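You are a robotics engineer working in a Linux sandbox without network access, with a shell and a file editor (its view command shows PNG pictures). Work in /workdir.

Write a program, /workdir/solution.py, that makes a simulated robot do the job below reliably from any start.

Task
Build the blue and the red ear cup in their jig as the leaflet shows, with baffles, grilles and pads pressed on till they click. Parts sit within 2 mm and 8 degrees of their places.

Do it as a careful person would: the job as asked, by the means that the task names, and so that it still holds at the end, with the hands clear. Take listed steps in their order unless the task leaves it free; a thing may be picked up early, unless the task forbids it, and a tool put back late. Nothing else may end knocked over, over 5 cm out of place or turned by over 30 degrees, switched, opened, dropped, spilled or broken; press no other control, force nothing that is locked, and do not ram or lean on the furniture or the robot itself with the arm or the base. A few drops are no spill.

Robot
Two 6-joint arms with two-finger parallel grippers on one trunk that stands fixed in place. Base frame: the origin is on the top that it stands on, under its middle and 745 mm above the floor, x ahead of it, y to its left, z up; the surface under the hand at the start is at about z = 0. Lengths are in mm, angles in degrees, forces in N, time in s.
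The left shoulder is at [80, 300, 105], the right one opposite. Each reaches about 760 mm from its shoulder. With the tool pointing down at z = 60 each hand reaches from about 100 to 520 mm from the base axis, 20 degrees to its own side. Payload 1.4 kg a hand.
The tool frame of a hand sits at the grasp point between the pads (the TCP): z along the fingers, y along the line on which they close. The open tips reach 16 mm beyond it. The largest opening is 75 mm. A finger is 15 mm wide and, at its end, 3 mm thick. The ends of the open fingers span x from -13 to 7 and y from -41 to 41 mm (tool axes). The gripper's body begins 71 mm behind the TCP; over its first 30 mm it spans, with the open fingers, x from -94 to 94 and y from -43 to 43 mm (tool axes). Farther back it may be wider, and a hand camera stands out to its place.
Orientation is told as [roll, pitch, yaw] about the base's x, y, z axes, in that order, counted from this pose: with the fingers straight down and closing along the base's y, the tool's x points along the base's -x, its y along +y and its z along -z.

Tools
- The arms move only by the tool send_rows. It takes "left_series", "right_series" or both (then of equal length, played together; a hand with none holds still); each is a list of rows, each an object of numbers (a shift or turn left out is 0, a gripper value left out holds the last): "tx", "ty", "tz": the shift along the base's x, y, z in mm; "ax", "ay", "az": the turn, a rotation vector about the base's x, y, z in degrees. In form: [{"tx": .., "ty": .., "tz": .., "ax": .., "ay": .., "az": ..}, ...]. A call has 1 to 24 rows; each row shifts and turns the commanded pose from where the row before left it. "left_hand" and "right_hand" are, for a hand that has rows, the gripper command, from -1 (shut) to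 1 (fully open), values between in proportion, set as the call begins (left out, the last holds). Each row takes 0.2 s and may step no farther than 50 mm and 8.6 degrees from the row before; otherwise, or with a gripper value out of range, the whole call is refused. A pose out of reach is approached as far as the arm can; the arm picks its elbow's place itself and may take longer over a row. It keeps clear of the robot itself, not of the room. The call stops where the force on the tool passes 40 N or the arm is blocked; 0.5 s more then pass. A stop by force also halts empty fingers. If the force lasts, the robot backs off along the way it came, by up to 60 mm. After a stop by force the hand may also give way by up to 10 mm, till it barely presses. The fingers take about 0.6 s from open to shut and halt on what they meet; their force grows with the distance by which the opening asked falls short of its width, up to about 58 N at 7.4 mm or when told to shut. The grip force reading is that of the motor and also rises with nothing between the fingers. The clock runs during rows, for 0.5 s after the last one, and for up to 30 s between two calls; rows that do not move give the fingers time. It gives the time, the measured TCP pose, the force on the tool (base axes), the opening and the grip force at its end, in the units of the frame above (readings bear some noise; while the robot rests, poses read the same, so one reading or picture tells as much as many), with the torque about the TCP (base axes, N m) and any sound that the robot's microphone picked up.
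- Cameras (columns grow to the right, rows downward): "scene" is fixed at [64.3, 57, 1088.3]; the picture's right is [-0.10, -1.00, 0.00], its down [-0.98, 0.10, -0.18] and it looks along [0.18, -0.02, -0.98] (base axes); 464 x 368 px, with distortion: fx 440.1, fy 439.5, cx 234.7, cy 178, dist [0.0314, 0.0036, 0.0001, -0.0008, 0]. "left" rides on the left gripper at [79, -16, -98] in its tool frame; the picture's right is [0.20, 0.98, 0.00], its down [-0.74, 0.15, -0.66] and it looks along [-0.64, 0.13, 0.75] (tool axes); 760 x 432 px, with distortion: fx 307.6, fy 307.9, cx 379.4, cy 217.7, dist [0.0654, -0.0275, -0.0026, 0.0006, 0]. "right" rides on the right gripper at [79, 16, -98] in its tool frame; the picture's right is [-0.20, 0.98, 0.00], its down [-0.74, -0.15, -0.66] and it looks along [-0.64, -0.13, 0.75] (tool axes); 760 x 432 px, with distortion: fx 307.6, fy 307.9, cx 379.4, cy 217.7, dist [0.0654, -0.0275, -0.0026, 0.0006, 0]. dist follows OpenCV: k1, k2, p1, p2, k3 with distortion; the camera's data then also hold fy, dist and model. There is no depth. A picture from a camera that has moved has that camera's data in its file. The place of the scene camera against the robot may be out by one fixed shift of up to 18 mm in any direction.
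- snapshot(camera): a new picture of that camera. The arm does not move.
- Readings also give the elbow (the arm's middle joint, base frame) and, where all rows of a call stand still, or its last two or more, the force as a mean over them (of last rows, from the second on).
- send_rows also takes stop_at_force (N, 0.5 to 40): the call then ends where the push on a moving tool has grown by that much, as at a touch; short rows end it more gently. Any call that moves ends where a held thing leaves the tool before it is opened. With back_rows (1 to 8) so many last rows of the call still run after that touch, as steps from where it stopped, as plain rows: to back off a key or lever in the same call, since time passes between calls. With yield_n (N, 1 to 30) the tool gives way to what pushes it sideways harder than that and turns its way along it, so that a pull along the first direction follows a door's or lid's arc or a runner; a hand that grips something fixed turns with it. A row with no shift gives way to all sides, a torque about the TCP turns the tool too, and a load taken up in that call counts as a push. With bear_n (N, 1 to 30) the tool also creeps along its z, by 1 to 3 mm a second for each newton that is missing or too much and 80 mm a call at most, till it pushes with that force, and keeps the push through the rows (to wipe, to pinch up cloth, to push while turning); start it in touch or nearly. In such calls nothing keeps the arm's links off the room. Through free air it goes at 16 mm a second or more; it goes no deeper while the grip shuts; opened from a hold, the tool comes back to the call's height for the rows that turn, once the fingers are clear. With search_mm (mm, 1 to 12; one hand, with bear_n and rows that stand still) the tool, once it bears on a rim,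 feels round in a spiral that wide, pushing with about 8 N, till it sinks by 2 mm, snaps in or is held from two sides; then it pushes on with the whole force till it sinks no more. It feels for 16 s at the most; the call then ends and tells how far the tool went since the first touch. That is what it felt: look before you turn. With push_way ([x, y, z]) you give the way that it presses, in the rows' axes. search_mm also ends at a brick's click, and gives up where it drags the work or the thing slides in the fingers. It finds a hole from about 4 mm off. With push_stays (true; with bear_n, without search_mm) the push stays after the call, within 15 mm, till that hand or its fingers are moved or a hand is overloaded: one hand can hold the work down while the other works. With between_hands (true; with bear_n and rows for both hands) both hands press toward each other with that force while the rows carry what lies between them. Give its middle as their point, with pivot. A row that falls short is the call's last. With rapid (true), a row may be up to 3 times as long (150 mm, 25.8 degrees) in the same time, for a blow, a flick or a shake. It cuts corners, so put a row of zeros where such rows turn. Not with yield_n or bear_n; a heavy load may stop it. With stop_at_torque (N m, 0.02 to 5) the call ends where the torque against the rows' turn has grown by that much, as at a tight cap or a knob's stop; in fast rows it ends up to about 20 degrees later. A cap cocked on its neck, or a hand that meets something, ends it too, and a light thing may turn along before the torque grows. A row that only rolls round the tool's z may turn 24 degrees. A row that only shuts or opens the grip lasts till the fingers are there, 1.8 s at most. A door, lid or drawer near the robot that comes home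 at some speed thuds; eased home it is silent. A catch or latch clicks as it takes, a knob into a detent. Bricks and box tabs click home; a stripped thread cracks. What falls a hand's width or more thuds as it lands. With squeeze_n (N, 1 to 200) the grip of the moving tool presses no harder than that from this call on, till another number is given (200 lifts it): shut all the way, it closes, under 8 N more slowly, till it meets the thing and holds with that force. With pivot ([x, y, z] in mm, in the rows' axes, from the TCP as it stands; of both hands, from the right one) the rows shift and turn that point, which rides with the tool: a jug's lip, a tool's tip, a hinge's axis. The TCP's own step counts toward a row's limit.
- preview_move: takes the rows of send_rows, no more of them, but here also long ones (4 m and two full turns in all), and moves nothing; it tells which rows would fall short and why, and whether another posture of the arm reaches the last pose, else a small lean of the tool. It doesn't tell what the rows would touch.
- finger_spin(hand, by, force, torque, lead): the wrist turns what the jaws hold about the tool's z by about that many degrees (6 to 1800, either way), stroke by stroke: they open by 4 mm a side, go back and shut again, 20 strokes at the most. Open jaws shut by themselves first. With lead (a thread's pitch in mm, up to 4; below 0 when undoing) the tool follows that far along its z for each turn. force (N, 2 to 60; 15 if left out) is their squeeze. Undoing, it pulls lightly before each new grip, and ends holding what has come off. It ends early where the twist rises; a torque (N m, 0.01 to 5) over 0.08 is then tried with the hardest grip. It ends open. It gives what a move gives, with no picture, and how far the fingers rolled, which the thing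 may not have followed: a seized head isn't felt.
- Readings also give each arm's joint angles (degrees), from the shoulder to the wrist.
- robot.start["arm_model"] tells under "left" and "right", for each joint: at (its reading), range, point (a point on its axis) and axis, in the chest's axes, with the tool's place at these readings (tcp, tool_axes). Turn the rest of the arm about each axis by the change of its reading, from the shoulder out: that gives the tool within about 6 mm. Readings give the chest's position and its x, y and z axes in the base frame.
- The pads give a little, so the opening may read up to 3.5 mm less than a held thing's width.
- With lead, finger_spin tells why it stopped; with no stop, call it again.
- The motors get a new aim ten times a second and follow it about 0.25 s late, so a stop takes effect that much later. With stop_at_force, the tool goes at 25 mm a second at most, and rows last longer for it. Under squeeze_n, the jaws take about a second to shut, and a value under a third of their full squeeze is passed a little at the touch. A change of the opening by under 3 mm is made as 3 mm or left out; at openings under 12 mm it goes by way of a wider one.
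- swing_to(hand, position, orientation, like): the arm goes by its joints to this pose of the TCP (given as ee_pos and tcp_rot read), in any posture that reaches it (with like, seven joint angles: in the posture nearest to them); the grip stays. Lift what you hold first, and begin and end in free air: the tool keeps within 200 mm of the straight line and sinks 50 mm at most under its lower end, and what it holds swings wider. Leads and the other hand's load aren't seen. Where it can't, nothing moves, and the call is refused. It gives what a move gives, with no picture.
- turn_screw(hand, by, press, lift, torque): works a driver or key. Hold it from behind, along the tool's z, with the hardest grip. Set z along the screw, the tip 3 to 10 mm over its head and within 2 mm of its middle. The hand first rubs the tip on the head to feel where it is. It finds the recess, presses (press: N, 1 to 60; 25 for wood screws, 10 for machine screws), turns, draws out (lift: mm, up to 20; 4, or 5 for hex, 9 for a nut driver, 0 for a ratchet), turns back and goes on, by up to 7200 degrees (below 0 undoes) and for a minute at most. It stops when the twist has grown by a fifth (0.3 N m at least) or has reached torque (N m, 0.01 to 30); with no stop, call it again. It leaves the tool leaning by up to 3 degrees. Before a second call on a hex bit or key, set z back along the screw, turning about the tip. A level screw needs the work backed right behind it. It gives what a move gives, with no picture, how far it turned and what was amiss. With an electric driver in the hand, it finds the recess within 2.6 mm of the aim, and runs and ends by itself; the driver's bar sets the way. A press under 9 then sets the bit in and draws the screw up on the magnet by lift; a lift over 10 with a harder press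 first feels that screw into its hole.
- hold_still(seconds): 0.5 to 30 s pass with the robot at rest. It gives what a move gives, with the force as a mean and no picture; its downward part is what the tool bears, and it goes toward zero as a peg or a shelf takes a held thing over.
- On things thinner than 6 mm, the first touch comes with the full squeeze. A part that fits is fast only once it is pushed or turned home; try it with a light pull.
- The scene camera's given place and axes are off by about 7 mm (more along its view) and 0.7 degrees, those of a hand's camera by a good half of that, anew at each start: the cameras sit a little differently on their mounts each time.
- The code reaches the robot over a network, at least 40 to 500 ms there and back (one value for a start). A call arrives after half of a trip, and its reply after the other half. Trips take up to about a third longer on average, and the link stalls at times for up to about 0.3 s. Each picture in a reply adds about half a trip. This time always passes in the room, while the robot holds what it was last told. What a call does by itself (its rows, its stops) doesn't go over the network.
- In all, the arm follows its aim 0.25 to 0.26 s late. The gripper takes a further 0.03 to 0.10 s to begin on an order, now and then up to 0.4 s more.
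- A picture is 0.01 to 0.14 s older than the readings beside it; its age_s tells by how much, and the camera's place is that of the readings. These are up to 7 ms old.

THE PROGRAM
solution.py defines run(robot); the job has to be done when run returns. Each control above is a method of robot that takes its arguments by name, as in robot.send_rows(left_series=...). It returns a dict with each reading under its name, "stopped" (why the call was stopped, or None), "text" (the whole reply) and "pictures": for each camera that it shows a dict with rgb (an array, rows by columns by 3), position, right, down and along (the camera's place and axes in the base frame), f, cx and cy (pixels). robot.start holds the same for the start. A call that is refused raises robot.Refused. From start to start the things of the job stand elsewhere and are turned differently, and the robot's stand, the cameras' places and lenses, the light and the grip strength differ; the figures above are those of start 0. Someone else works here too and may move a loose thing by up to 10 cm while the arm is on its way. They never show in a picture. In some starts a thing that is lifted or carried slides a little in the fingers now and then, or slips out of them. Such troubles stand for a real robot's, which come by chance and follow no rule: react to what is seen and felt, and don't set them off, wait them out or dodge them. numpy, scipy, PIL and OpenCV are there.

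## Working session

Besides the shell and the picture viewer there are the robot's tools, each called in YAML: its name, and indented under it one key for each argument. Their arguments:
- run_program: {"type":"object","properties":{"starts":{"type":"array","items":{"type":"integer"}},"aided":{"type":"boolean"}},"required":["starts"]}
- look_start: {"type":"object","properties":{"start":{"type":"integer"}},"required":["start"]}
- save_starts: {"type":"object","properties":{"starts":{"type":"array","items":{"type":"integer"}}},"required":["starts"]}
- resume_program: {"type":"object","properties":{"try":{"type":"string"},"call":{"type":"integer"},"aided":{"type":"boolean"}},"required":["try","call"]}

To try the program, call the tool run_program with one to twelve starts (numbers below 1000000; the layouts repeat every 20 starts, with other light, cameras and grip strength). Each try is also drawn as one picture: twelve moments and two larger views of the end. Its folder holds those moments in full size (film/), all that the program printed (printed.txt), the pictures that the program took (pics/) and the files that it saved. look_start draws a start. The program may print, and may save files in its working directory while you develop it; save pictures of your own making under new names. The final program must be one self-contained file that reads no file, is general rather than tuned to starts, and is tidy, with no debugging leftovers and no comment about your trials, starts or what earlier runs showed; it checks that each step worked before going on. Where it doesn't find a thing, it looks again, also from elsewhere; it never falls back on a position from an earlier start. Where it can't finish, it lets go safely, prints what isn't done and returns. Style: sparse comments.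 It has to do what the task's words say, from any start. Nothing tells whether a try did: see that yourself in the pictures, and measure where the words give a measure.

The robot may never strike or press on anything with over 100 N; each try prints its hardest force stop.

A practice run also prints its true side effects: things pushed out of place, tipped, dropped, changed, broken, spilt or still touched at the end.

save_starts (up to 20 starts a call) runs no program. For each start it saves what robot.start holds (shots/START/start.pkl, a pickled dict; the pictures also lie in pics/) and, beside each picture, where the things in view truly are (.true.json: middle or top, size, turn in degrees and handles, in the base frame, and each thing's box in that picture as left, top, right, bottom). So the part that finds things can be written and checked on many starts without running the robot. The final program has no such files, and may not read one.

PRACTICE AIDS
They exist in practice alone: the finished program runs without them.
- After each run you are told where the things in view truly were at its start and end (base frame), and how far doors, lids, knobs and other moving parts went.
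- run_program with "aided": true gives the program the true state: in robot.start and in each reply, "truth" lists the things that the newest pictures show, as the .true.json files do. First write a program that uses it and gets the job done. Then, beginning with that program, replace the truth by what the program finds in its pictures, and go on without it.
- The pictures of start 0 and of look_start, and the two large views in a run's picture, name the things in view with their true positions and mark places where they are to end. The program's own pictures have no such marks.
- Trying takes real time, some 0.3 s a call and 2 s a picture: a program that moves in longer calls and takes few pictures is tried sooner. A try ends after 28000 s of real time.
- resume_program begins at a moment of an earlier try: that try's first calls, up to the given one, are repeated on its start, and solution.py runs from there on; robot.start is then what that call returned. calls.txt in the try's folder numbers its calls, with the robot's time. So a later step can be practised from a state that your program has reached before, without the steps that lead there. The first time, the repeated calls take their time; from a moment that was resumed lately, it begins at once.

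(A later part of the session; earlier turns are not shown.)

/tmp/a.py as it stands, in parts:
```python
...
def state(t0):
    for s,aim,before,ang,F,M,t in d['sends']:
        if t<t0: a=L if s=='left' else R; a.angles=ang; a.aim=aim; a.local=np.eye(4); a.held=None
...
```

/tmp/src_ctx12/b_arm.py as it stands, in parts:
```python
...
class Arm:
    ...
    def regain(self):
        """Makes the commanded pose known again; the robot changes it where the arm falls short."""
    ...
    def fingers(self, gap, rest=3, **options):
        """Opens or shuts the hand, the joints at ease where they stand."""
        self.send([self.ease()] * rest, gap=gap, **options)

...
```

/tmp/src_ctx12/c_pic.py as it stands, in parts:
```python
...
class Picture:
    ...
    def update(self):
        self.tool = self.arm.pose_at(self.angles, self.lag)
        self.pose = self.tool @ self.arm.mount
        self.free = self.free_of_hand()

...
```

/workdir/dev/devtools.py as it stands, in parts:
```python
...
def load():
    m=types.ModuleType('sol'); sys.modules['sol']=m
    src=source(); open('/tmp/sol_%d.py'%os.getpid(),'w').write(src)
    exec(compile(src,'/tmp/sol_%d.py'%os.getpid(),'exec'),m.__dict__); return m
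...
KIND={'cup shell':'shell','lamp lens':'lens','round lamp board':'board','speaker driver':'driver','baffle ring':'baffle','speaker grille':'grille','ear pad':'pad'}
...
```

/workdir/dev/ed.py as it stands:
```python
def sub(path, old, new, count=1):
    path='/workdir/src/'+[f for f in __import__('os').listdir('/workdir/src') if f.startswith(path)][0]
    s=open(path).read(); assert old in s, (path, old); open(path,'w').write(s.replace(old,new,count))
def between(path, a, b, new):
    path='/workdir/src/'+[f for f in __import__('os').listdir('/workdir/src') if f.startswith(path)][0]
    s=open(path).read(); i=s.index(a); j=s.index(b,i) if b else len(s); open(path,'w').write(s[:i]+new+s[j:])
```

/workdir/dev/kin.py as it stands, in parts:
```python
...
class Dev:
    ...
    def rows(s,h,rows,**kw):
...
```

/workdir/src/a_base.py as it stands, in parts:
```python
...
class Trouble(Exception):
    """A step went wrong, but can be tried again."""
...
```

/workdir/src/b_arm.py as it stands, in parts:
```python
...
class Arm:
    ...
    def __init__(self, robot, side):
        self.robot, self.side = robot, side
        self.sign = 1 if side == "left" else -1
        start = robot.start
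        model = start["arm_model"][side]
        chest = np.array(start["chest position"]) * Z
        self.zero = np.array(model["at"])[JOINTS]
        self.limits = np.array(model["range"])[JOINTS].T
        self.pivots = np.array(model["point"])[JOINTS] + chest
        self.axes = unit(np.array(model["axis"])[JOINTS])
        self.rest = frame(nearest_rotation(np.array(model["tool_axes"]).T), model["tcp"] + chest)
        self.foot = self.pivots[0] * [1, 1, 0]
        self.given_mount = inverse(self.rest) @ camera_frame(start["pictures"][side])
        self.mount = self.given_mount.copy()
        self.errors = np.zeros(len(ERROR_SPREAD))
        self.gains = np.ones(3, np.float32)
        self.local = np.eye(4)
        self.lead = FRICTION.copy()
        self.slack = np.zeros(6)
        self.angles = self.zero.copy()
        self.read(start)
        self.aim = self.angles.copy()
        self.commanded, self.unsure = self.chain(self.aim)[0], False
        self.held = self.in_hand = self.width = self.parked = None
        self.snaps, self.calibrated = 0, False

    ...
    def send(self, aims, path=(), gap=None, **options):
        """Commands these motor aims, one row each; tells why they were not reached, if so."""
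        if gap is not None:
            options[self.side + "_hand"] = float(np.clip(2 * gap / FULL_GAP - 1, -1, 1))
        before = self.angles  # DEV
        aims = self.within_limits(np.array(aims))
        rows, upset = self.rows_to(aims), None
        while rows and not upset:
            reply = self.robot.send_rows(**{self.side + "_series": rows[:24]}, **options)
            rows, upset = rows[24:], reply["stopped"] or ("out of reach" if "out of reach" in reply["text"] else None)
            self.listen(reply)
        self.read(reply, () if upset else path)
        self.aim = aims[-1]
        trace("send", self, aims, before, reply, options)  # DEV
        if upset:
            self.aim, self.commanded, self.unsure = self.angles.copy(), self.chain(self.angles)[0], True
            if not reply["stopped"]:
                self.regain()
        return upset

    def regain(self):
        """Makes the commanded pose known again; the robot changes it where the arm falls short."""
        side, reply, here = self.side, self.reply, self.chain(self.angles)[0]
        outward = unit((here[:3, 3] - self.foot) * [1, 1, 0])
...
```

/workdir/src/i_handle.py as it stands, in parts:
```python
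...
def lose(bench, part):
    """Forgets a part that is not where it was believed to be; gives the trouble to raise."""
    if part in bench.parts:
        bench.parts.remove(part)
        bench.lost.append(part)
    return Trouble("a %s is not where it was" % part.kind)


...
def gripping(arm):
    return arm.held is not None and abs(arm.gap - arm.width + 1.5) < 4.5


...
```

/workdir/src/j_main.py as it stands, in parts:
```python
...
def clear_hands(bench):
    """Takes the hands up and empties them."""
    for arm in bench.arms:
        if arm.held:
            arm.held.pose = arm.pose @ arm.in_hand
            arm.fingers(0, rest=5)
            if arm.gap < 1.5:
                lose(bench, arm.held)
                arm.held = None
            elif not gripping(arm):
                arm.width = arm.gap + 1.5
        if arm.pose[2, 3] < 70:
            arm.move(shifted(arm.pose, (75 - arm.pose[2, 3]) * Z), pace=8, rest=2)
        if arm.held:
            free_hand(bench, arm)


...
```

run_program:
  starts: [101,102,103,104,105,106,107,108]
  aided: true

```text
start 101: the program ran to its end; ended at 993 s after 794 calls; force stops 0; side effects: none; picture: runs/045_start101/film.png
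truly, at the start (base frame, mm): cup shell middle [114.0, 128.0, 12.0], turned -61.0 degrees; lamp lens middle [507.0, 291.0, 5.0], turned -159.0 degrees; speaker driver middle [201.0, 23.0, 6.0], turned 61.0 degrees; cup shell middle [286.0, -313.0, 18.0], turned 144.0 degrees; round lamp board middle [395.0, -130.0, 7.0], turned -64.0 degrees; speaker driver middle [500.0, -406.0, 6.0], turned 22.0 degrees; baffle ring middle [399.0, 260.0, 18.0], turned -90.0 degrees; speaker grille middle [317.0, 265.0, 16.0], turned -90.0 degrees; ear pad middle [496.0, 220.0, 8.0], turned 117.0 degrees; baffle ring middle [399.0, -430.0, 18.0], turned -90.0 degrees; speaker grille middle [317.0, -435.0, 16.0], turned -90.0 degrees; ear pad middle [266.0, -219.0, 12.0], turned -58.0 degrees; leaflet middle [600.0, -89.0, 133.0], turned -93.0 degrees; small pad carton middle [657.0, 395.0, 50.0], turned -92.0 degrees; small driver carton middle [657.0, -555.0, 50.0], turned -95.0 degrees
truly, at the end (base frame, mm): cup shell middle [297.0, -32.0, 20.0], turned -101.0 degrees; cup shell middle [296.0, -137.0, 20.0], turned -152.0 degrees; baffle ring middle [297.0, -32.0, 33.0], turned -145.0 degrees; speaker grille middle [297.0, -32.0, 41.0], turned -130.0 degrees; ear pad middle [297.0, -32.0, 46.0], turned 62.0 degrees; baffle ring middle [296.0, -137.0, 33.0], turned -26.0 degrees; speaker grille middle [296.0, -137.0, 41.0], turned -21.0 degrees; ear pad middle [296.0, -137.0, 46.0], turned -81.0 degrees; small pad carton middle [657.0, 395.0, 50.0], turned -92.0 degrees
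Both cups are built.

start 102: the program ran to its end; ended at 1056 s after 1087 calls; force stops 0; side effects: none; picture: runs/045_start102/film.png
truly, at the start (base frame, mm): cup shell middle [400.0, 428.0, 12.0], turned 16.0 degrees; lamp lens middle [465.0, -130.0, 5.0], turned 83.0 degrees; round lamp board middle [229.0, 399.0, 7.0], turned -12.0 degrees; speaker driver middle [437.0, 37.0, 6.0], turned -153.0 degrees; cup shell middle [171.0, -287.0, 12.0], turned -80.0 degrees; lamp lens middle [475.0, -212.0, 5.0], turned -151.0 degrees; round lamp board middle [468.0, -451.0, 7.0], turned -99.0 degrees; speaker driver middle [322.0, -133.0, 14.0], turned -149.0 degrees; baffle ring middle [399.0, 310.0, 18.0], turned -90.0 degrees; speaker grille middle [397.0, 181.0, 10.0], turned -92.0 degrees; ear pad middle [211.0, -23.0, 8.0], turned 59.0 degrees; baffle ring middle [399.0, -380.0, 18.0], turned -90.0 degrees; speaker grille middle [317.0, -385.0, 16.0], turned -90.0 degrees; ear pad middle [291.0, -229.0, 14.0], turned 126.0 degrees; small pad carton middle [657.0, 445.0, 50.0], turned -92.0 degrees; leaflet middle [611.0, -54.0, 133.0], turned -92.0 degrees
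truly, at the end (base frame, mm): cup shell middle [296.0, 18.0, 20.0], turned -49.0 degrees; cup shell middle [296.0, -87.0, 20.0], turned -53.0 degrees; speaker driver middle [296.0, -87.0, 36.0], turned 177.0 degrees; baffle ring middle [296.0, 18.0, 33.0], turned -137.0 degrees; speaker grille middle [296.0, 18.0, 41.0], turned -125.0 degrees; ear pad middle [296.0, 18.0, 46.0], turned 80.0 degrees; baffle ring middle [296.0, -87.0, 33.0], turned -33.0 degrees; speaker grille middle [296.0, -87.0, 41.0], turned -24.0 degrees; ear pad middle [296.0, -87.0, 46.0], turned 154.0 degrees; small pad carton middle [657.0, 445.0, 50.0], turned -92.0 degrees; small driver carton middle [657.0, -505.0, 50.0], turned -95.0 degrees
Trying again: a lens is not where it was
Both cups are built.

start 103: the program ran to its end; ended at 1257 s after 992 calls; force stops 0; side effects: none; picture: runs/045_start103/film.png
truly, at the start (base frame, mm): cup shell middle [127.0, 149.0, 12.0], turned 44.0 degrees; lamp lens middle [392.0, 460.0, 5.0], turned 14.0 degrees; round lamp board middle [163.0, -17.0, 7.0], turned -100.0 degrees; speaker driver middle [415.0, 26.0, 6.0], turned 36.0 degrees; cup shell middle [440.0, -70.0, 12.0], turned -174.0 degrees; lamp lens middle [96.0, -122.0, 5.0], turned -168.0 degrees; round lamp board middle [448.0, -135.0, 7.0], turned -159.0 degrees; speaker driver middle [357.0, -67.0, 6.0], turned -108.0 degrees; baffle ring middle [399.0, 360.0, 18.0], turned -90.0 degrees; speaker grille middle [317.0, 365.0, 16.0], turned -90.0 degrees; ear pad middle [372.0, 249.0, 14.0], turned -155.0 degrees; baffle ring middle [400.0, -331.0, 18.0], turned -95.0 degrees; speaker grille middle [315.0, -267.0, 12.0], turned -84.0 degrees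; ear pad middle [600.0, -214.0, 8.0], turned -29.0 degrees; leaflet middle [622.0, 74.0, 133.0], turned -94.0 degrees; small driver carton middle [657.0, -455.0, 50.0], turned -95.0 degrees
truly, at the end (base frame, mm): cup shell middle [296.0, 68.0, 20.0], turned 1.0 degrees; cup shell middle [296.0, -38.0, 20.0], turned 159.0 degrees; baffle ring middle [296.0, 68.0, 33.0], turned -144.0 degrees; speaker grille middle [296.0, 68.0, 41.0], turned -151.0 degrees; ear pad middle [296.0, 68.0, 46.0], turned 175.0 degrees; baffle ring middle [296.0, -38.0, 33.0], turned -49.0 degrees; speaker grille middle [296.0, -38.0, 41.0], turned -111.0 degrees; ear pad middle [296.0, -38.0, 46.0], turned -41.0 degrees; small driver carton middle [657.0, -455.0, 50.0], turned -95.0 degrees; small pad carton middle [657.0, 495.0, 50.0], turned -92.0 degrees
Both cups are built.

start 104: the program ran to its end; ended at 1217 s after 992 calls; force stops 0; side effects: none; picture: runs/045_start104/film.png
truly, at the start (base frame, mm): cup shell middle [419.0, 285.0, 18.0], turned -146.0 degrees; round lamp board middle [359.0, 100.0, 7.0], turned 154.0 degrees; speaker driver middle [426.0, 79.0, 6.0], turned 145.0 degrees; cup shell middle [505.0, -350.0, 12.0], turned 104.0 degrees; lamp lens middle [273.0, -152.0, 11.0], turned 136.0 degrees; round lamp board middle [399.0, 3.0, 7.0], turned -69.0 degrees; speaker driver middle [360.0, -133.0, 12.0], turned 147.0 degrees; baffle ring middle [399.0, 411.0, 18.0], turned -87.0 degrees; speaker grille middle [317.0, 415.0, 16.0], turned -90.0 degrees; ear pad middle [424.0, 169.0, 8.0], turned -165.0 degrees; baffle ring middle [399.0, -280.0, 18.0], turned -90.0 degrees; speaker grille middle [347.0, -212.0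, 10.0], turned -85.0 degrees; ear pad middle [174.0, -283.0, 8.0], turned -88.0 degrees; small driver carton middle [657.0, -405.0, 50.0], turned -95.0 degrees; leaflet middle [613.0, -43.0, 133.0], turned -86.0 degrees; small pad carton middle [657.0, 545.0, 50.0], turned -92.0 degrees
truly, at the end (base frame, mm): cup shell middle [297.0, 118.0, 20.0], turned -154.0 degrees; cup shell middle [296.0, 13.0, 20.0], turned 173.0 degrees; baffle ring middle [297.0, 118.0, 33.0], turned -139.0 degrees; speaker grille middle [297.0, 118.0, 41.0], turned -141.0 degrees; ear pad middle [297.0, 118.0, 46.0], turned -132.0 degrees; baffle ring middle [296.0, 13.0, 33.0], turned -37.0 degrees; speaker grille middle [296.0, 13.0, 41.0], turned -46.0 degrees; ear pad middle [296.0, 13.0, 46.0], turned -68.0 degrees; small driver carton middle [657.0, -405.0, 50.0], turned -95.0 degrees
Trying again: the left arm was stopped (stopped in row 5 (left hand): the held thing left the tool; the commanded pose is now the measured one)
Trying again: a shell has slipped
Both cups are built.

start 105: the program ran to its end; ended at 1209 s after 913 calls; force stops 0; side effects: none; picture: runs/045_start105/film.png
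truly, at the start (base frame, mm): cup shell middle [572.0, 313.0, 12.0], turned -57.0 degrees; lamp lens middle [210.0, 97.0, 5.0], turned -33.0 degrees; round lamp board middle [466.0, 206.0, 7.0], turned -140.0 degrees; speaker driver middle [286.0, 61.0, 14.0], turned -159.0 degrees; cup shell middle [287.0, -120.0, 18.0], turned 118.0 degrees; lamp lens middle [207.0, -285.0, 5.0], turned 150.0 degrees; round lamp board middle [259.0, -21.0, 15.0], turned 90.0 degrees; speaker driver middle [470.0, 42.0, 6.0], turned -160.0 degrees; baffle ring middle [399.0, 410.0, 18.0], turned -90.0 degrees; speaker grille middle [374.0, 316.0, 10.0], turned -101.0 degrees; ear pad middle [438.0, 126.0, 8.0], turned 63.0 degrees; baffle ring middle [399.0, -280.0, 18.0], turned -90.0 degrees; speaker grille middle [317.0, -285.0, 16.0], turned -90.0 degrees; ear pad middle [179.0, -159.0, 8.0], turned 80.0 degrees; small driver carton middle [657.0, -405.0, 50.0], turned -95.0 degrees; leaflet middle [627.0, 26.0, 133.0], turned -92.0 degrees
truly, at the end (base frame, mm): cup shell middle [296.0, 117.0, 20.0], turned -63.0 degrees; cup shell middle [297.0, 12.0, 20.0], turned 127.0 degrees; baffle ring middle [296.0, 117.0, 33.0], turned -142.0 degrees; speaker grille middle [296.0, 117.0, 41.0], turned -137.0 degrees; ear pad middle [296.0, 117.0, 46.0], turned 54.0 degrees; baffle ring middle [297.0, 12.0, 33.0], turned -39.0 degrees; speaker grille middle [297.0, 12.0, 41.0], turned -51.0 degrees; ear pad middle [297.0, 12.0, 46.0], turned 30.0 degrees; small driver carton middle [657.0, -405.0, 50.0], turned -95.0 degrees
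Both cups are built.

start 106: the program ran to its end; ended at 1158 s after 879 calls; force stops 0; side effects: none; picture: runs/045_start106/film.png
truly, at the start (base frame, mm): cup shell middle [436.0, -60.0, 12.0], turned 65.0 degrees; lamp lens middle [350.0, 365.0, 5.0], turned -68.0 degrees; round lamp board middle [133.0, 183.0, 7.0], turned 55.0 degrees; speaker driver middle [200.0, -48.0, 6.0], turned 8.0 degrees; cup shell middle [437.0, -174.0, 12.0], turned -123.0 degrees; lamp lens middle [251.0, -47.0, 13.0], turned -127.0 degrees; round lamp board middle [297.0, -100.0, 15.0], turned -156.0 degrees; speaker driver middle [373.0, -305.0, 12.0], turned 157.0 degrees; baffle ring middle [399.0, 260.0, 18.0], turned -90.0 degrees; speaker grille middle [317.0, 265.0, 16.0], turned -90.0 degrees; baffle ring middle [399.0, -430.0, 18.0], turned -90.0 degrees; speaker grille middle [317.0, -435.0, 16.0], turned -90.0 degrees; ear pad middle [167.0, -222.0, 8.0], turned -26.0 degrees; small pad carton middle [657.0, 395.0, 50.0], turned -92.0 degrees; leaflet middle [605.0, -6.0, 133.0], turned -87.0 degrees; small driver carton middle [657.0, -555.0, 50.0], turned -95.0 degrees
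truly, at the end (base frame, mm): cup shell middle [297.0, -33.0, 20.0], turned 37.0 degrees; cup shell middle [296.0, -138.0, 20.0], turned -179.0 degrees; baffle ring middle [297.0, -33.0, 33.0], turned -144.0 degrees; speaker grille middle [297.0, -33.0, 41.0], turned -130.0 degrees; ear pad middle [297.0, -33.0, 46.0], turned 147.0 degrees; baffle ring middle [296.0, -138.0, 33.0], turned -41.0 degrees; speaker grille middle [296.0, -138.0, 41.0], turned -25.0 degrees; ear pad middle [296.0, -138.0, 46.0], turned 24.0 degrees; small pad carton middle [657.0, 395.0, 50.0], turned -92.0 degrees
Trying again: a shell is not where it was
Both cups are built.

start 107: the program ran to its end; ended at 1038 s after 787 calls; force stops 0; side effects: none; picture: runs/045_start107/film.png
truly, at the start (base frame, mm): cup shell middle [462.0, 224.0, 15.0], turned -27.0 degrees; lamp lens middle [391.0, 20.0, 5.0], turned -7.0 degrees; round lamp board middle [432.0, 119.0, 7.0], turned 48.0 degrees; speaker driver middle [255.0, 180.0, 9.0], turned -82.0 degrees; cup shell middle [245.0, -89.0, 12.0], turned -146.0 degrees; lamp lens middle [469.0, -129.0, 5.0], turned 105.0 degrees; round lamp board middle [173.0, -214.0, 7.0], turned -18.0 degrees; speaker driver middle [417.0, -59.0, 6.0], turned 140.0 degrees; baffle ring middle [398.0, 409.0, 18.0], turned -88.0 degrees; speaker grille middle [317.0, 415.0, 16.0], turned -90.0 degrees; ear pad middle [423.0, 317.0, 14.0], turned 16.0 degrees; baffle ring middle [399.0, -280.0, 18.0], turned -90.0 degrees; speaker grille middle [379.0, -199.0, 10.0], turned -117.0 degrees; ear pad middle [195.0, 50.0, 8.0], turned 81.0 degrees; small driver carton middle [657.0, -405.0, 50.0], turned -95.0 degrees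; leaflet middle [618.0, 26.0, 133.0], turned -91.0 degrees
truly, at the end (base frame, mm): cup shell middle [296.0, 118.0, 20.0], turned -153.0 degrees; cup shell middle [296.0, 12.0, 20.0], turned -136.0 degrees; baffle ring middle [296.0, 118.0, 33.0], turned -140.0 degrees; speaker grille middle [296.0, 118.0, 41.0], turned -157.0 degrees; ear pad middle [296.0, 118.0, 46.0], turned -21.0 degrees; baffle ring middle [296.0, 12.0, 33.0], turned -38.0 degrees; speaker grille middle [296.0, 12.0, 41.0], turned -80.0 degrees; ear pad middle [296.0, 12.0, 46.0], turned 89.0 degrees; small driver carton middle [657.0, -405.0, 50.0], turned -95.0 degrees
Both cups are built.

start 108: the program ran to its end; ended at 1168 s after 841 calls; force stops 0; side effects: none; picture: runs/045_start108/film.png
truly, at the start (base frame, mm): cup shell middle [327.0, 128.0, 18.0], turned 141.0 degrees; lamp lens middle [492.0, 223.0, 5.0], turned -112.0 degrees; round lamp board middle [430.0, 96.0, 7.0], turned -139.0 degrees; speaker driver middle [440.0, -42.0, 6.0], turned 110.0 degrees; cup shell middle [446.0, -158.0, 17.0], turned -164.0 degrees; lamp lens middle [271.0, 26.0, 13.0], turned 72.0 degrees; round lamp board middle [426.0, 16.0, 7.0], turned 177.0 degrees; speaker driver middle [202.0, -1.0, 6.0], turned -105.0 degrees; baffle ring middle [399.0, 360.0, 18.0], turned -90.0 degrees; speaker grille middle [363.0, 282.0, 10.0], turned -119.0 degrees; ear pad middle [115.0, 61.0, 8.0], turned 109.0 degrees; baffle ring middle [399.0, -330.0, 18.0], turned -90.0 degrees; speaker grille middle [317.0, -335.0, 16.0], turned -90.0 degrees; ear pad middle [262.0, -144.0, 12.0], turned 9.0 degrees; small driver carton middle [657.0, -455.0, 50.0], turned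 -95.0 degrees; small pad carton middle [657.0, 495.0, 50.0], turned -92.0 degrees
truly, at the end (base frame, mm): cup shell middle [296.0, 67.0, 20.0], turned 169.0 degrees; cup shell middle [296.0, -37.0, 20.0], turned -114.0 degrees; baffle ring middle [296.0, 67.0, 33.0], turned -145.0 degrees; speaker grille middle [296.0, 67.0, 41.0], turned -162.0 degrees; ear pad middle [296.0, 67.0, 46.0], turned 139.0 degrees; baffle ring middle [296.0, -37.0, 33.0], turned -43.0 degrees; speaker grille middle [296.0, -37.0, 41.0], turned -41.0 degrees; ear pad middle [296.0, -37.0, 46.0], turned 36.0 degrees; small driver carton middle [657.0, -455.0, 50.0], turned -95.0 degrees; small pad carton middle [657.0, 495.0, 50.0], turned -92.0 degrees
Trying again: there is no clear way to a lens
Both cups are built.
```

```bash
cd /workdir; python dev/fin.py 045; n=$(grep -n "held thing left" runs/045_start104/log.txt | head -1 | cut -d: -f1); sed -n $((n-22)),$((n+75))p runs/045_start104/log.txt | cut -c1-260
```

```text
045_start101 blue: sh le bo-90 ba dr gr pa | red: sh le bo-90 ba dr gr pa
045_start102 blue: sh le bo-88 ba dr gr pa | red: sh le bo-90 ba dr gr pa
045_start103 blue: sh le bo-89 ba dr gr pa | red: sh le bo-90 ba dr gr pa
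045_start104 blue: sh le bo90 ba dr gr pa | red: sh le bo-90 ba dr gr pa
045_start105 blue: sh le bo-90 ba dr gr pa | red: sh le bo90 ba dr gr pa
045_start106 blue: sh le bo91 ba dr gr pa | red: sh le bo91 ba dr gr pa
045_start107 blue: sh le bo89 ba dr gr pa | red: sh le bo91 ba dr gr pa
045_start108 blue: sh le bo-90 ba dr gr pa | red: sh le bo90 ba dr gr pa
[211] found board None [359.   99.8   7.6] 20 0.7
[211] found lens None [ 272.9 -151.5   11.6] 1 0.75
[211] found lens None [196.3 474.7   6.8] 4 0.74
step shell blue call 144
[212] plan shell blue [419. 284.  19.] 0.4 ('left', np.int64(0), 4)
    191s l n4 tip [230.3 422.1 124.9] F [-0.6  0.2 -0.1] gap 70.0 {'left_hand': 0.8666666666666667} 
    194s l n10 tip [419.  283.4  58.9] F [-7.3  1.2 -1.5] gap 70.0 {'left_hand': 0.8666666666666667} 
[221] go left [418. 284.  73.] 22.75035769803918 8
  pic 44 left
  sight shell pic 44 agr 0.92 at [419.6 283.5  19.4] tilt 0.7 moved [ 0.6 -0.6  0.6] TRUE [419.0, 285.0, 18.0] t0 y-146.0
    196s l n5 tip [422.3 283.   41.4] F [ 0.2 -0.5  2.9] gap 70.0  
  pic 45 left
  sight shell pic 45 agr 0.91 at [419.6 283.7  19.7] tilt 0.4 moved [-0.1  0.2  0.3] TRUE [419.0, 285.0, 18.0] t0 y-146.0
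  sight shell pic 45 agr 0.89 at [419.  283.5  20.4] tilt 0.1 moved [ 1.3  0.5 -2. ] TRUE [419.0, 285.0, 18.0] t0 y-146.0
  sight shell pic 45 agr 0.88 at [420.4 283.8  18.7] tilt 1.2 moved [-1.2 -0.1  2.3] TRUE [419.0, 285.0, 18.0] t0 y-146.0
    198s l n4 tip [421.4 283.2  24.2] F [-0.8  0.7  3.8] gap 70.0  
    199s l n2 tip [419.2 283.5  17. ] F [-3.3 -1.2 -2.9] gap 70.0  
    200s l n2 tip [419.5 283.3  17.6] F [ 3.3 -0.8  1. ] gap 70.0  
[226] settle left 2 [ 0.61  0.32  0.44  0.05 -0.19  0.35]
[226] miss [-0.6 -0.3 -0.4 -0.1  0.2 -0.3]
    204s l n7 tip [419.7 283.2  17.6] F [-0.6 -0.4  0.5] gap 54.6 {'squeeze_n': 20, 'left_hand': -1.0} 
[228] gripped shell 56 54.6
    206s l n5 tip [420.  283.2  36.8] F [ 0.5 -0.3 -0.1] gap 39.6  ['stopped in row 5 (left hand): the held thing left the tool; the commanded pose is now the measured one']
[231] TROUBLE the left arm was stopped (stopped in row 5 (left hand): the held thing left the tool; the commanded pose is now the measured one)
    208s l n5 tip [420.1 283.2  37.4] F [ 0.6 -0.4 -1.1] gap 12.6 {'left_hand': -1.0} 
    209s l n5 tip [418.7 283.3  55.2] F [-0.3  0.3 -2.5] gap 0.0  
[233] regained left [0. 0. 0.] [-0.04 -0.1   0.02  0.01 -0.01 -0.01]
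[234] regained right [0. 0. 0.] [ 0.06  0.09 -0.37  0.05  0.05  0.29]
    215s l n15 tip [164.2   7.7  39.8] F [ 0.6 -0.1  3.5] gap 0.0  
[236] go left [166.  10.  55.] 29.674986308561884 13
  pic 46 left
[236] TROUBLE a shell has slipped
    217s l n5 tip [164.2   8.3  38.7] F [ 0.   1.5 -0.9] gap 0.0 {'left_hand': -1.0} 
    219s l n5 tip [164.7   8.4  58.4] F [-1.1 -0.2 -3.2] gap 0.0  
step shell blue call 164
[238] go right [ 232. -420.  140.] 7.781179398111135 None
    220s r n3 tip [ 236.  -375.9  122.2] F [-4.4  0.8 -2.3] gap 0.0  
[239] go right [ 236. -376.  140.] 10.343493959662837 1
    222s l n4 tip [164.1   6.5 133.2] F [-2.8  6.1 -2.8] gap 0.0 {'left_hand': -1.0} 
[239] go left [164.   8. 150.] 3.8232430190785465 2
  pic 47 left
    226s l n11 tip [163.6   8.2 112. ] F [ 2.6 -6.8  2.6] gap 0.0 {'left_hand': -1.0} 
[241] go left [164.   8. 130.] 9.655183225516552 9
  pic 48 left
    230s l n14 tip [162.8  19.9 113.8] F [ 1.  -1.5 -0.8] gap 0.0 {'left_hand': -1.0} 
    232s l n5 tip [165.8  10.3 115.5] F [ 2.2 -5.9  0.9] gap 0.0 {'left_hand': -1.0} 
[245] go left [164.   8. 130.] 9.895259768707163 17
  pic 49 left
[245] fit shell blue [232.07 112.36  18.  ] (np.float64(0.14), array([228.6, 115.1,  23.2]), 17)
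[246] fit shell blue [266.07 112.36  18.  ] (np.float64(0.26), array([268.1, 107.1,  25.2]), 9)
    235s l n7 tip [258.  134.9 135.1] F [ 1.8 -5.   1.8] gap 0.0 {'left_hand': -1.0} 
[247] go left [259. 133. 150.] 6.893706898631152 5
  pic 50 left
    238s l n9 tip [145.4 118.5 135.2] F [ 3.1 -2.8  2.7] gap 0.0 {'left_hand': -1.0} 
[249] go left [145. 119. 150.] 6.311222827703546 7
  pic 51 left
    240s l n9 tip [232.  219.3 133.5] F [ 4.2 -2.4  2.8] gap 0.0 {'left_hand': -1.0} 
[251] go left [232. 220. 150.] 6.076288771284908 7
  pic 52 left
    243s l n8 tip [243.1 350.8 132.2] F [-4.1 -2.  -3.1] gap 0.0 {'left_hand': -1.0} 
[253] go left [244. 349. 150.] 6.145028207684007 6
  pic 53 left
    246s l n8 tip [176.1 463.3 135. ] F [-1.8 -2.4 -2.5] gap 0.0 {'left_hand': -1.0} 
[254] go left [175. 464. 150.] 6.445104465031193 6
  pic 54 left
    250s l n11 tip [267.7 475.5 133.4] F [-5.2 -2.7 -4.1] gap 0.0 {'left_hand': -1.0} 
[256] go left [267. 474. 150.] 6.587702602002977 9
  pic 55 left
    254s l n14 tip [348.  463.9 150.7] F [-7.6 -3.4 -4.8] gap 0.0 {'left_hand': -1.0} 
[259] go left [346. 465. 165.] 8.281458971017955 12
  pic 56 left
    256s l n7 tip [413.2 298.6 148.4] F [-5.4 -1.2 -2.2] gap 0.0 {'left_hand': -1.0} 
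[261] go left [410. 300. 165.] 9.502322270909886 5
  pic 57 left
    259s l n6 tip [378.9 149.5 144.9] F [ 6.6 -3.3  2.8] gap 0.0 {'left_hand': -1.0} 
[263] go left [377. 152. 165.] 9.772823567250413 4
  pic 58 left
    261s l n6 tip [308.9  49.4 151. ] F [ 4.  -3.2  2.1] gap 0.0 {'left_hand': -1.0} 
[264] go left [307.  53. 165.] 9.914583513181682 4
  pic 59 left
    264s l n11 tip [358.3 327.1 133.3] F [ 6.1 -0.8  3.4] gap 0.0 {'left_hand': -1.0} 
[266] go left [359. 326. 150.] 6.360689738488915 9
  pic 60 left
    269s l n14 tip [333.5 266.7 136.9] F [-3.  -0.4 -1.7] gap 0.0 {'left_hand': -1.0} 
    271s l n8 tip [356.5 247.6 133.8] F [-5.4 -0.7 -3.8] gap 0.0 {'left_hand': -1.0} 
[270] go left [355. 248. 150.] 6.060860459682473 20
  pic 61 left
    274s l n8 tip [231.9 421.5 123.4] F [5.2 1.7 3.1] gap 0.0  
[272] go left [232. 420. 140.] 8.905825937915026 6
    278s r n14 tip [ 276.2 -241.6  131.3] F [-4.7 -2.  -3.7] gap 0.0 {'right_hand': -1.0} 
    281s r n10 tip [ 257.6 -133.3  133.7] F [-3.2 -4.9 -3.8] gap 0.0 {'right_hand': -1.0} 
[275] go right [ 259. -133.  150.] 5.604905728526177 22
  pic 62 right
    284s r n9 tip [ 142.1 -118.3  134.5] F [4.1 3.8 3.1] gap 0.0 {'right_hand': -1.0} 
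[277] go right [ 145. -119.  150.] 5.185988474671092 7
  pic 63 right
    287s r n9 tip [ 232.6 -221.3  135.2] F [4.1 1.2 2.5] gap 0.0 {'right_hand': -1.0} 
[279] go right [ 232. -220.  150.] 5.070905647604704 7
```

```bash
cd /workdir; grep -l "left the tool" runs/*/log.txt; PYTHONPATH=dev python - <<'E'
from ed import *
sub('b','''            if not reply["stopped"]:
                self.regain()
        return upset''','''            if not reply["stopped"]:
                self.regain()
            elif self.held and "left the tool" in upset:
                self.held.pose = self.pose @ self.in_hand
                self.held, self.dropped = None, self.held
                raise Trouble("a %s has slipped out" % self.dropped.kind)
        return upset''')
sub('b','self.held = self.in_hand = self.width = self.parked = None','self.held = self.dropped = self.in_hand = self.width = self.parked = None')
sub('j','''            arm.fingers(0, rest=5)
            if arm.gap < 1.5:
                lose(bench, arm.held)
                arm.held = None
            elif not gripping(arm):
                arm.width = arm.gap + 1.5
''','''            arm.fingers(0, rest=5 if gripping(arm) else 24)
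            if arm.gap < 1.5:
                arm.held, arm.dropped = None, arm.held
            elif not gripping(arm):
                arm.width = arm.gap + 1.5
        if arm.dropped:
            lose(bench, arm.dropped)
            arm.dropped = None
            arm.fingers(arm.width + LET_GO, rest=4)
''')
E
cat > dev/hook_slip.py <<'E'
import numpy as np, os
seed=int(os.getcwd().split('start')[-1]); rng=np.random.default_rng(seed)
rec.most=40; rec.cap=6000
plan={k:(int(rng.integers(1,3)),str(rng.choice(['lift','carry','carry','carry','hover']))) for k in m.SEATS if rng.random()<.75}
rec('SLIPPLAN',plan)
count={}; state=dict(held=None,moves=0); real=robot.send_rows
def send_rows(**k):
    b=getattr(rec,'bench',None); side='left' if 'left_series' in k else 'right'; arm=b and b.arms[side=='right']; rows=k[side+'_series']
    if arm and arm.held:
        if state['held'] is not arm.held: state.update(held=arm.held,moves=0); count[arm.held.kind]=count.get(arm.held.kind,0)+1
        length=sum(np.linalg.norm([r['tx'],r['ty'],r['tz']]) for r in rows); kind=arm.held.kind
        if length>10: state['moves']+=1
        if kind in plan and plan[kind][0]==count[kind] and length>10:
            when=plan[kind][1]; near=np.linalg.norm((arm.pose-b.jig)[:2,3])<70 and state['moves']>2
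            if (when=='lift' and state['moves']==1) or (when=='carry' and state['moves']==2) or (when=='hover' and near):
                del plan[kind]; n=int(rng.integers(1,max(len(rows)-2,2))) if when=='carry' else len(rows)-2
                real(**dict(k,**{side+'_series':rows[:n]}))
                real(**{side+'_series':rows[n:n+2],side+'_hand':min(1,2*(arm.gap+8)/75-1)})
                r=real(**{side+'_series':[dict(tx=0)],side+'_hand':-1})
                rec('FAKESLIP',kind,when,r[side+'_ee_pos'])
                r['stopped']='stopped in row 1: the held thing left the tool'
                return r
    elif arm: state['held']=None
    return real(**k)
robot.send_rows=send_rows
E
cp dev/hook_slip.py dev/hook.py
```

```text
runs/045_start104/log.txt
```

run_program:
  starts: [109,110,111,113]
  aided: true

```text
start 109: the program ran to its end; ended at 1677 s after 1651 calls; force stops 0; side effects: none; picture: runs/046_start109/film.png
truly, at the start (base frame, mm): cup shell middle [364.0, 336.0, 18.0], turned 55.0 degrees; lamp lens middle [429.0, 133.0, 5.0], turned -83.0 degrees; round lamp board middle [487.0, 478.0, 7.0], turned 23.0 degrees; speaker driver middle [293.0, 227.0, 11.0], turned -138.0 degrees; cup shell middle [237.0, -290.0, 12.0], turned -28.0 degrees; lamp lens middle [219.0, -44.0, 5.0], turned -111.0 degrees; round lamp board middle [131.0, -111.0, 7.0], turned 3.0 degrees; speaker driver middle [379.0, -360.0, 6.0], turned -52.0 degrees; baffle ring middle [399.0, 460.0, 18.0], turned -90.0 degrees; speaker grille middle [317.0, 465.0, 16.0], turned -90.0 degrees; ear pad middle [183.0, 291.0, 8.0], turned 68.0 degrees; baffle ring middle [399.0, -230.0, 18.0], turned -90.0 degrees; speaker grille middle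 [317.0, -235.0, 16.0], turned -90.0 degrees; leaflet middle [587.0, 175.0, 133.0], turned -85.0 degrees; small driver carton middle [657.0, -355.0, 50.0], turned -95.0 degrees; small pad carton middle [657.0, 595.0, 50.0], turned -92.0 degrees
truly, at the end (base frame, mm): cup shell middle [297.0, 166.0, 20.0], turned 13.0 degrees; cup shell middle [296.0, 63.0, 20.0], turned -26.0 degrees; baffle ring middle [297.0, 166.0, 33.0], turned -177.0 degrees; speaker grille middle [297.0, 166.0, 41.0], turned -164.0 degrees; ear pad middle [297.0, 166.0, 46.0], turned 140.0 degrees; baffle ring middle [296.0, 63.0, 33.0], turned -50.0 degrees; speaker grille middle [296.0, 63.0, 41.0], turned -51.0 degrees; ear pad middle [296.0, 63.0, 46.0], turned -31.0 degrees; small driver carton middle [657.0, -355.0, 50.0], turned -95.0 degrees; leaflet middle [587.0, 175.0, 133.0], turned -85.0 degrees
Trying again: a shell has slipped out
Trying again: a board has slipped out
Trying again: there is no clear way to a board
Trying again: a baffle has slipped out
Trying again: a baffle has slipped out
Trying again: a driver has slipped out
Trying again: a grille is not where it was
Trying again: a grille is not where it was
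Trying again: a grille is not where it was
Trying again: a grille is not where it was
Both cups are built.

start 110: the program ran to its end; ended at 2898 s after 1966 calls; force stops 0; side effects: none; picture: runs/046_start110/film.png
truly, at the start (base frame, mm): cup shell middle [423.0, -84.0, 12.0], turned -97.0 degrees; lamp lens middle [239.0, 118.0, 5.0], turned -173.0 degrees; round lamp board middle [327.0, -34.0, 15.0], turned 133.0 degrees; speaker driver middle [223.0, 396.0, 6.0], turned -177.0 degrees; cup shell middle [336.0, -278.0, 18.0], turned 26.0 degrees; lamp lens middle [311.0, 26.0, 13.0], turned 46.0 degrees; round lamp board middle [255.0, -274.0, 7.0], turned 111.0 degrees; speaker driver middle [343.0, -117.0, 14.0], turned -71.0 degrees; baffle ring middle [399.0, 310.0, 18.0], turned -90.0 degrees; speaker grille middle [399.0, 237.0, 10.0], turned -96.0 degrees; ear pad middle [410.0, 9.0, 8.0], turned -137.0 degrees; baffle ring middle [399.0, -380.0, 18.0], turned -90.0 degrees; speaker grille middle [317.0, -385.0, 16.0], turned -90.0 degrees; ear pad middle [323.0, -520.0, 8.0], turned 120.0 degrees; leaflet middle [593.0, -59.0, 133.0], turned -88.0 degrees; small pad carton middle [657.0, 445.0, 50.0], turned -92.0 degrees
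truly, at the end (base frame, mm): cup shell middle [296.0, 17.0, 20.0], turned -44.0 degrees; speaker driver middle [305.0, 182.0, 12.0], turned 18.0 degrees; cup shell middle [296.0, -88.0, 20.0], turned 67.0 degrees; speaker driver middle [296.0, 17.0, 36.0], turned -18.0 degrees; baffle ring middle [296.0, 17.0, 33.0], turned -139.0 degrees; speaker grille middle [399.0, 237.0, 10.0], turned -96.0 degrees; ear pad middle [434.0, -10.0, 8.0], turned -137.0 degrees; baffle ring middle [296.0, -88.0, 33.0], turned -36.0 degrees; speaker grille middle [317.0, -385.0, 16.0], turned -90.0 degrees; ear pad middle [323.0, -520.0, 8.0], turned 120.0 degrees; small pad carton middle [657.0, 445.0, 50.0], turned -92.0 degrees; small driver carton middle [657.0, -505.0, 50.0], turned -95.0 degrees
Trying again: a board has slipped out
Trying again: a lens has slipped out
Trying again: a driver has slipped out
Trying again: no driver was found for the red cup
Trying again: no driver was found for the red cup
Trying again: no driver was found for the red cup
Trying again: no driver was found for the red cup
Trying again: no driver was found for the red cup
Trying again: no driver was found for the red cup
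Trying again: no driver was found for the red cup
Trying again: no driver was found for the red cup
Trying again: no driver was found for the red cup
Trying again: no driver was found for the red cup
Trying again: no driver was found for the red cup
Trying again: no driver was found for the red cup
Trying again: no driver was found for the red cup
Trying again: no driver was found for the red cup
Not done: red driver, blue grille, red grille, blue pad, red pad

start 111: the program ran to its end; ended at 2023 s after 1379 calls; force stops 5, the hardest at 42 N; side effects: none; picture: runs/046_start111/film.png
truly, at the start (base frame, mm): cup shell middle [422.0, 87.0, 12.0], turned 37.0 degrees; lamp lens middle [267.0, 453.0, 8.0], turned -11.0 degrees; round lamp board middle [287.0, 232.0, 13.0], turned 10.0 degrees; speaker driver middle [239.0, 129.0, 10.0], turned 141.0 degrees; cup shell middle [517.0, -268.0, 12.0], turned 2.0 degrees; lamp lens middle [432.0, -356.0, 5.0], turned 1.0 degrees; round lamp board middle [216.0, -342.0, 7.0], turned 143.0 degrees; speaker driver middle [261.0, -15.0, 14.0], turned 76.0 degrees; baffle ring middle [399.0, 410.0, 18.0], turned -90.0 degrees; speaker grille middle [317.0, 415.0, 16.0], turned -90.0 degrees; ear pad middle [354.0, 320.0, 14.0], turned 13.0 degrees; baffle ring middle [399.0, -280.0, 18.0], turned -90.0 degrees; speaker grille middle [317.0, -285.0, 16.0], turned -90.0 degrees; ear pad middle [326.0, -149.0, 14.0], turned 103.0 degrees; small driver carton middle [657.0, -405.0, 50.0], turned -95.0 degrees; leaflet middle [589.0, 40.0, 133.0], turned -92.0 degrees
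truly, at the end (base frame, mm): cup shell middle [298.0, 117.0, 20.0], turned 81.0 degrees; round lamp board middle [298.0, 117.0, 21.0], turned -75.0 degrees; speaker driver middle [283.0, 510.0, 6.0], turned -169.0 degrees; cup shell middle [296.0, 13.0, 20.0], turned -1.0 degrees; round lamp board middle [295.0, 12.0, 21.0], turned 90.0 degrees; speaker driver middle [360.0, -368.0, 6.0], turned 17.0 degrees; baffle ring middle [299.0, 117.0, 36.0], turned -86.0 degrees; ear pad middle [354.0, 320.0, 14.0], turned 13.0 degrees; baffle ring middle [399.0, -280.0, 18.0], turned -90.0 degrees; speaker grille middle [317.0, -285.0, 16.0], turned -90.0 degrees; ear pad middle [326.0, -149.0, 14.0], turned 103.0 degrees; small driver carton middle [657.0, -405.0, 50.0], turned -95.0 degrees
Trying again: a shell has slipped out
Trying again: a lens has slipped out
Trying again: a baffle has slipped out
Trying again: a baffle does not sit well in the blue cup
Trying again: a baffle does not sit well in the blue cup
Trying again: the fingers caught on something by a baffle
Trying again: a baffle does not sit well in the blue cup
Trying again: the fingers caught on something by a baffle
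Trying again: a baffle does not sit well in the blue cup
Trying again: a baffle does not sit well in the blue cup
Trying again: the fingers caught on something by a baffle
Trying again: a baffle does not sit well in the blue cup
Not done: blue baffle, red baffle, blue driver, red driver, blue grille, red grille, blue pad, red pad

start 113: the program ran to its end; ended at 1576 s after 986 calls; force stops 0; side effects: none; picture: runs/046_start113/film.png
truly, at the start (base frame, mm): cup shell middle [199.0, 376.0, 12.0], turned 88.0 degrees; lamp lens middle [403.0, -12.0, 5.0], turned 2.0 degrees; round lamp board middle [288.0, -70.0, 15.0], turned -14.0 degrees; speaker driver middle [262.0, 186.0, 9.0], turned 9.0 degrees; cup shell middle [587.0, -249.0, 12.0], turned 85.0 degrees; lamp lens middle [313.0, 155.0, 11.0], turned 83.0 degrees; round lamp board middle [440.0, -125.0, 7.0], turned 72.0 degrees; speaker driver middle [514.0, -206.0, 6.0], turned 154.0 degrees; baffle ring middle [399.0, 310.0, 18.0], turned -90.0 degrees; speaker grille middle [317.0, 315.0, 16.0], turned -90.0 degrees; ear pad middle [430.0, 49.0, 8.0], turned 94.0 degrees; baffle ring middle [399.0, -380.0, 18.0], turned -90.0 degrees; speaker grille middle [317.0, -385.0, 16.0], turned -90.0 degrees; ear pad middle [425.0, -508.0, 8.0], turned -119.0 degrees; leaflet middle [600.0, 71.0, 133.0], turned -96.0 degrees; small pad carton middle [657.0, 445.0, 50.0], turned -92.0 degrees
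truly, at the end (base frame, mm): cup shell middle [297.0, 16.0, 20.0], turned 81.0 degrees; speaker driver middle [297.0, 16.0, 36.0], turned -42.0 degrees; cup shell middle [296.0, -87.0, 20.0], turned 130.0 degrees; round lamp board middle [295.0, -87.0, 21.0], turned 89.0 degrees; speaker driver middle [574.0, -164.0, 6.0], turned 161.0 degrees; baffle ring middle [297.0, 16.0, 33.0], turned -111.0 degrees; ear pad middle [430.0, 49.0, 8.0], turned 94.0 degrees; baffle ring middle [296.0, -87.0, 33.0], turned -35.0 degrees; speaker grille middle [317.0, -385.0, 16.0], turned -90.0 degrees; ear pad middle [425.0, -508.0, 8.0], turned -119.0 degrees; small pad carton middle [657.0, 445.0, 50.0], turned -92.0 degrees; small driver carton middle [657.0, -505.0, 50.0], turned -95.0 degrees
Trying again: there is no clear way to a shell
Trying again: a shell has slipped out
Trying again: a lens has slipped out
Trying again: a baffle has slipped out
Trying again: a driver has slipped out
Trying again: a driver is not where it was
Trying again: a driver is not where it was
Trying again: a driver is not where it was
Trying again: a driver is not where it was
Trying again: a driver is not where it was
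Trying again: a driver is not where it was
Trying again: a driver is not where it was
Trying again: a driver is not where it was
Trying again: a driver is not where it was
Trying again: a driver is not where it was
Trying again: a driver is not where it was
Trying again: a driver is not where it was
Trying again: a driver is not where it was
Not done: red driver, blue grille, red grille, blue pad, red pad
```

```bash
cd /workdir; grep -n "SLIP" runs/046*/log.txt | cut -c1-250; cat > dev/tru.py <<'E'
"""tru.py RUN kind : true states of a kind whenever they change"""
import sys,pickle; sys.path.insert(0,'/workdir/dev')
import devtools as D, numpy as np
m=D.load(); d=pickle.load(open(f'/workdir/runs/{sys.argv[1]}/data.pkl','rb'))
lo=int(sys.argv[3]) if len(sys.argv)>3 else 0; hi=int(sys.argv[4]) if len(sys.argv)>4 else 9999
seen=set()
for i,T in enumerate(d['truths']):
    for t in T or []:
        if D.KIND.get(t['name']) in sys.argv[2].split(',') and lo<=i<=hi:
            k=(t['name'],tuple(np.round(t['centre'])),t['tilt'])
            if k not in seen: seen.add(k); print(i,t['name'],t['centre'],'tilt',t['tilt'],'yaw',t['yaw'])
E
python dev/tru.py 046_start110 driver | tail -5;  python dev/tru.py 046_start113 driver | tail -5; python dev/tru.py 046_start109 grille | head -12
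```

```text
runs/046_start109/log.txt:1:[0] SLIPPLAN {'shell': (1, 'hover'), 'board': (1, 'carry'), 'baffle': (2, 'lift'), 'driver': (2, 'carry')}
runs/046_start109/log.txt:298:[169] FAKESLIP shell hover [303.2, 168.6, 44.9]
runs/046_start109/log.txt:1012:[536] FAKESLIP board carry [475.9, 472.6, 178.3]
runs/046_start109/log.txt:1756:[881] FAKESLIP baffle lift [400.6, 413.1, 49.9]
runs/046_start109/log.txt:2047:[1054] FAKESLIP driver carry [338.7, 296.0, 77.6]
runs/046_start110/log.txt:1:[0] SLIPPLAN {'lens': (1, 'carry'), 'board': (1, 'carry'), 'driver': (2, 'carry'), 'grille': (2, 'carry'), 'pad': (2, 'carry')}
runs/046_start110/log.txt:237:[179] FAKESLIP board carry [148.4, -2.1, 52.6]
runs/046_start110/log.txt:286:[219] FAKESLIP lens carry [259.8, 11.1, 77.5]
runs/046_start110/log.txt:1270:[833] FAKESLIP driver carry [332.3, 117.4, 92.3]
runs/046_start111/log.txt:1:[0] SLIPPLAN {'shell': (2, 'lift'), 'lens': (1, 'carry'), 'baffle': (1, 'carry'), 'grille': (1, 'lift'), 'pad': (1, 'carry')}
runs/046_start111/log.txt:411:[260] FAKESLIP shell lift [517.1, -266.7, 52.1]
runs/046_start111/log.txt:570:[352] FAKESLIP lens carry [213.6, 569.2, 47.4]
runs/046_start111/log.txt:1100:[639] FAKESLIP baffle carry [399.4, 337.7, 68.9]
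runs/046_start113/log.txt:1:[0] SLIPPLAN {'shell': (2, 'lift'), 'lens': (1, 'carry'), 'board': (1, 'hover'), 'baffle': (1, 'lift'), 'driver': (2, 'carry'), 'grille': (1, 'carry'), 'pad': (1, 'lift')}
runs/046_start113/log.txt:458:[341] FAKESLIP shell lift [583.1, -251.0, 37.5]
runs/046_start113/log.txt:610:[438] FAKESLIP lens carry [308.2, 99.5, 72.9]
runs/046_start113/log.txt:1306:[854] FAKESLIP baffle lift [401.0, 310.6, 53.4]
runs/046_start113/log.txt:1679:[1087] FAKESLIP driver carry [450.7, -165.2, 149.0]
178 speaker driver [298.0, 14.0, 43.0] tilt 1 yaw -18.0
179 speaker driver [297.0, 17.0, 44.0] tilt 1 yaw -18.0
180 speaker driver [296.0, 17.0, 44.0] tilt 1 yaw -18.0
181 speaker driver [296.0, 17.0, 40.0] tilt 2 yaw -18.0
182 speaker driver [296.0, 17.0, 36.0] tilt 0 yaw -18.0
163 speaker driver [297.0, 17.0, 45.0] tilt 0 yaw -41.0
164 speaker driver [296.0, 18.0, 40.0] tilt 1 yaw -41.0
165 speaker driver [297.0, 16.0, 36.0] tilt 0 yaw -42.0
168 speaker driver [512.0, -206.0, 23.0] tilt 0 yaw 154.0
169 speaker driver [574.0, -164.0, 6.0] tilt 0 yaw 161.0
0 speaker grille [317.0, 465.0, 16.0] tilt 0 yaw -90.0
0 speaker grille [317.0, -235.0, 16.0] tilt 0 yaw -90.0
222 speaker grille [317.0, 464.0, 35.0] tilt 0 yaw -90.0
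223 speaker grille [297.0, 163.0, 69.0] tilt 0 yaw -165.0
224 speaker grille [296.0, 165.0, 50.0] tilt 0 yaw -164.0
225 speaker grille [298.0, 167.0, 49.0] tilt 0 yaw -165.0
226 speaker grille [297.0, 166.0, 49.0] tilt 0 yaw -164.0
227 speaker grille [297.0, 167.0, 42.0] tilt 0 yaw -164.0
228 speaker grille [297.0, 166.0, 41.0] tilt 0 yaw -164.0
231 speaker grille [318.0, -234.0, 38.0] tilt 0 yaw -90.0
232 speaker grille [291.0, 67.0, 71.0] tilt 2 yaw -49.0
233 speaker grille [296.0, 62.0, 49.0] tilt 2 yaw -51.0
```

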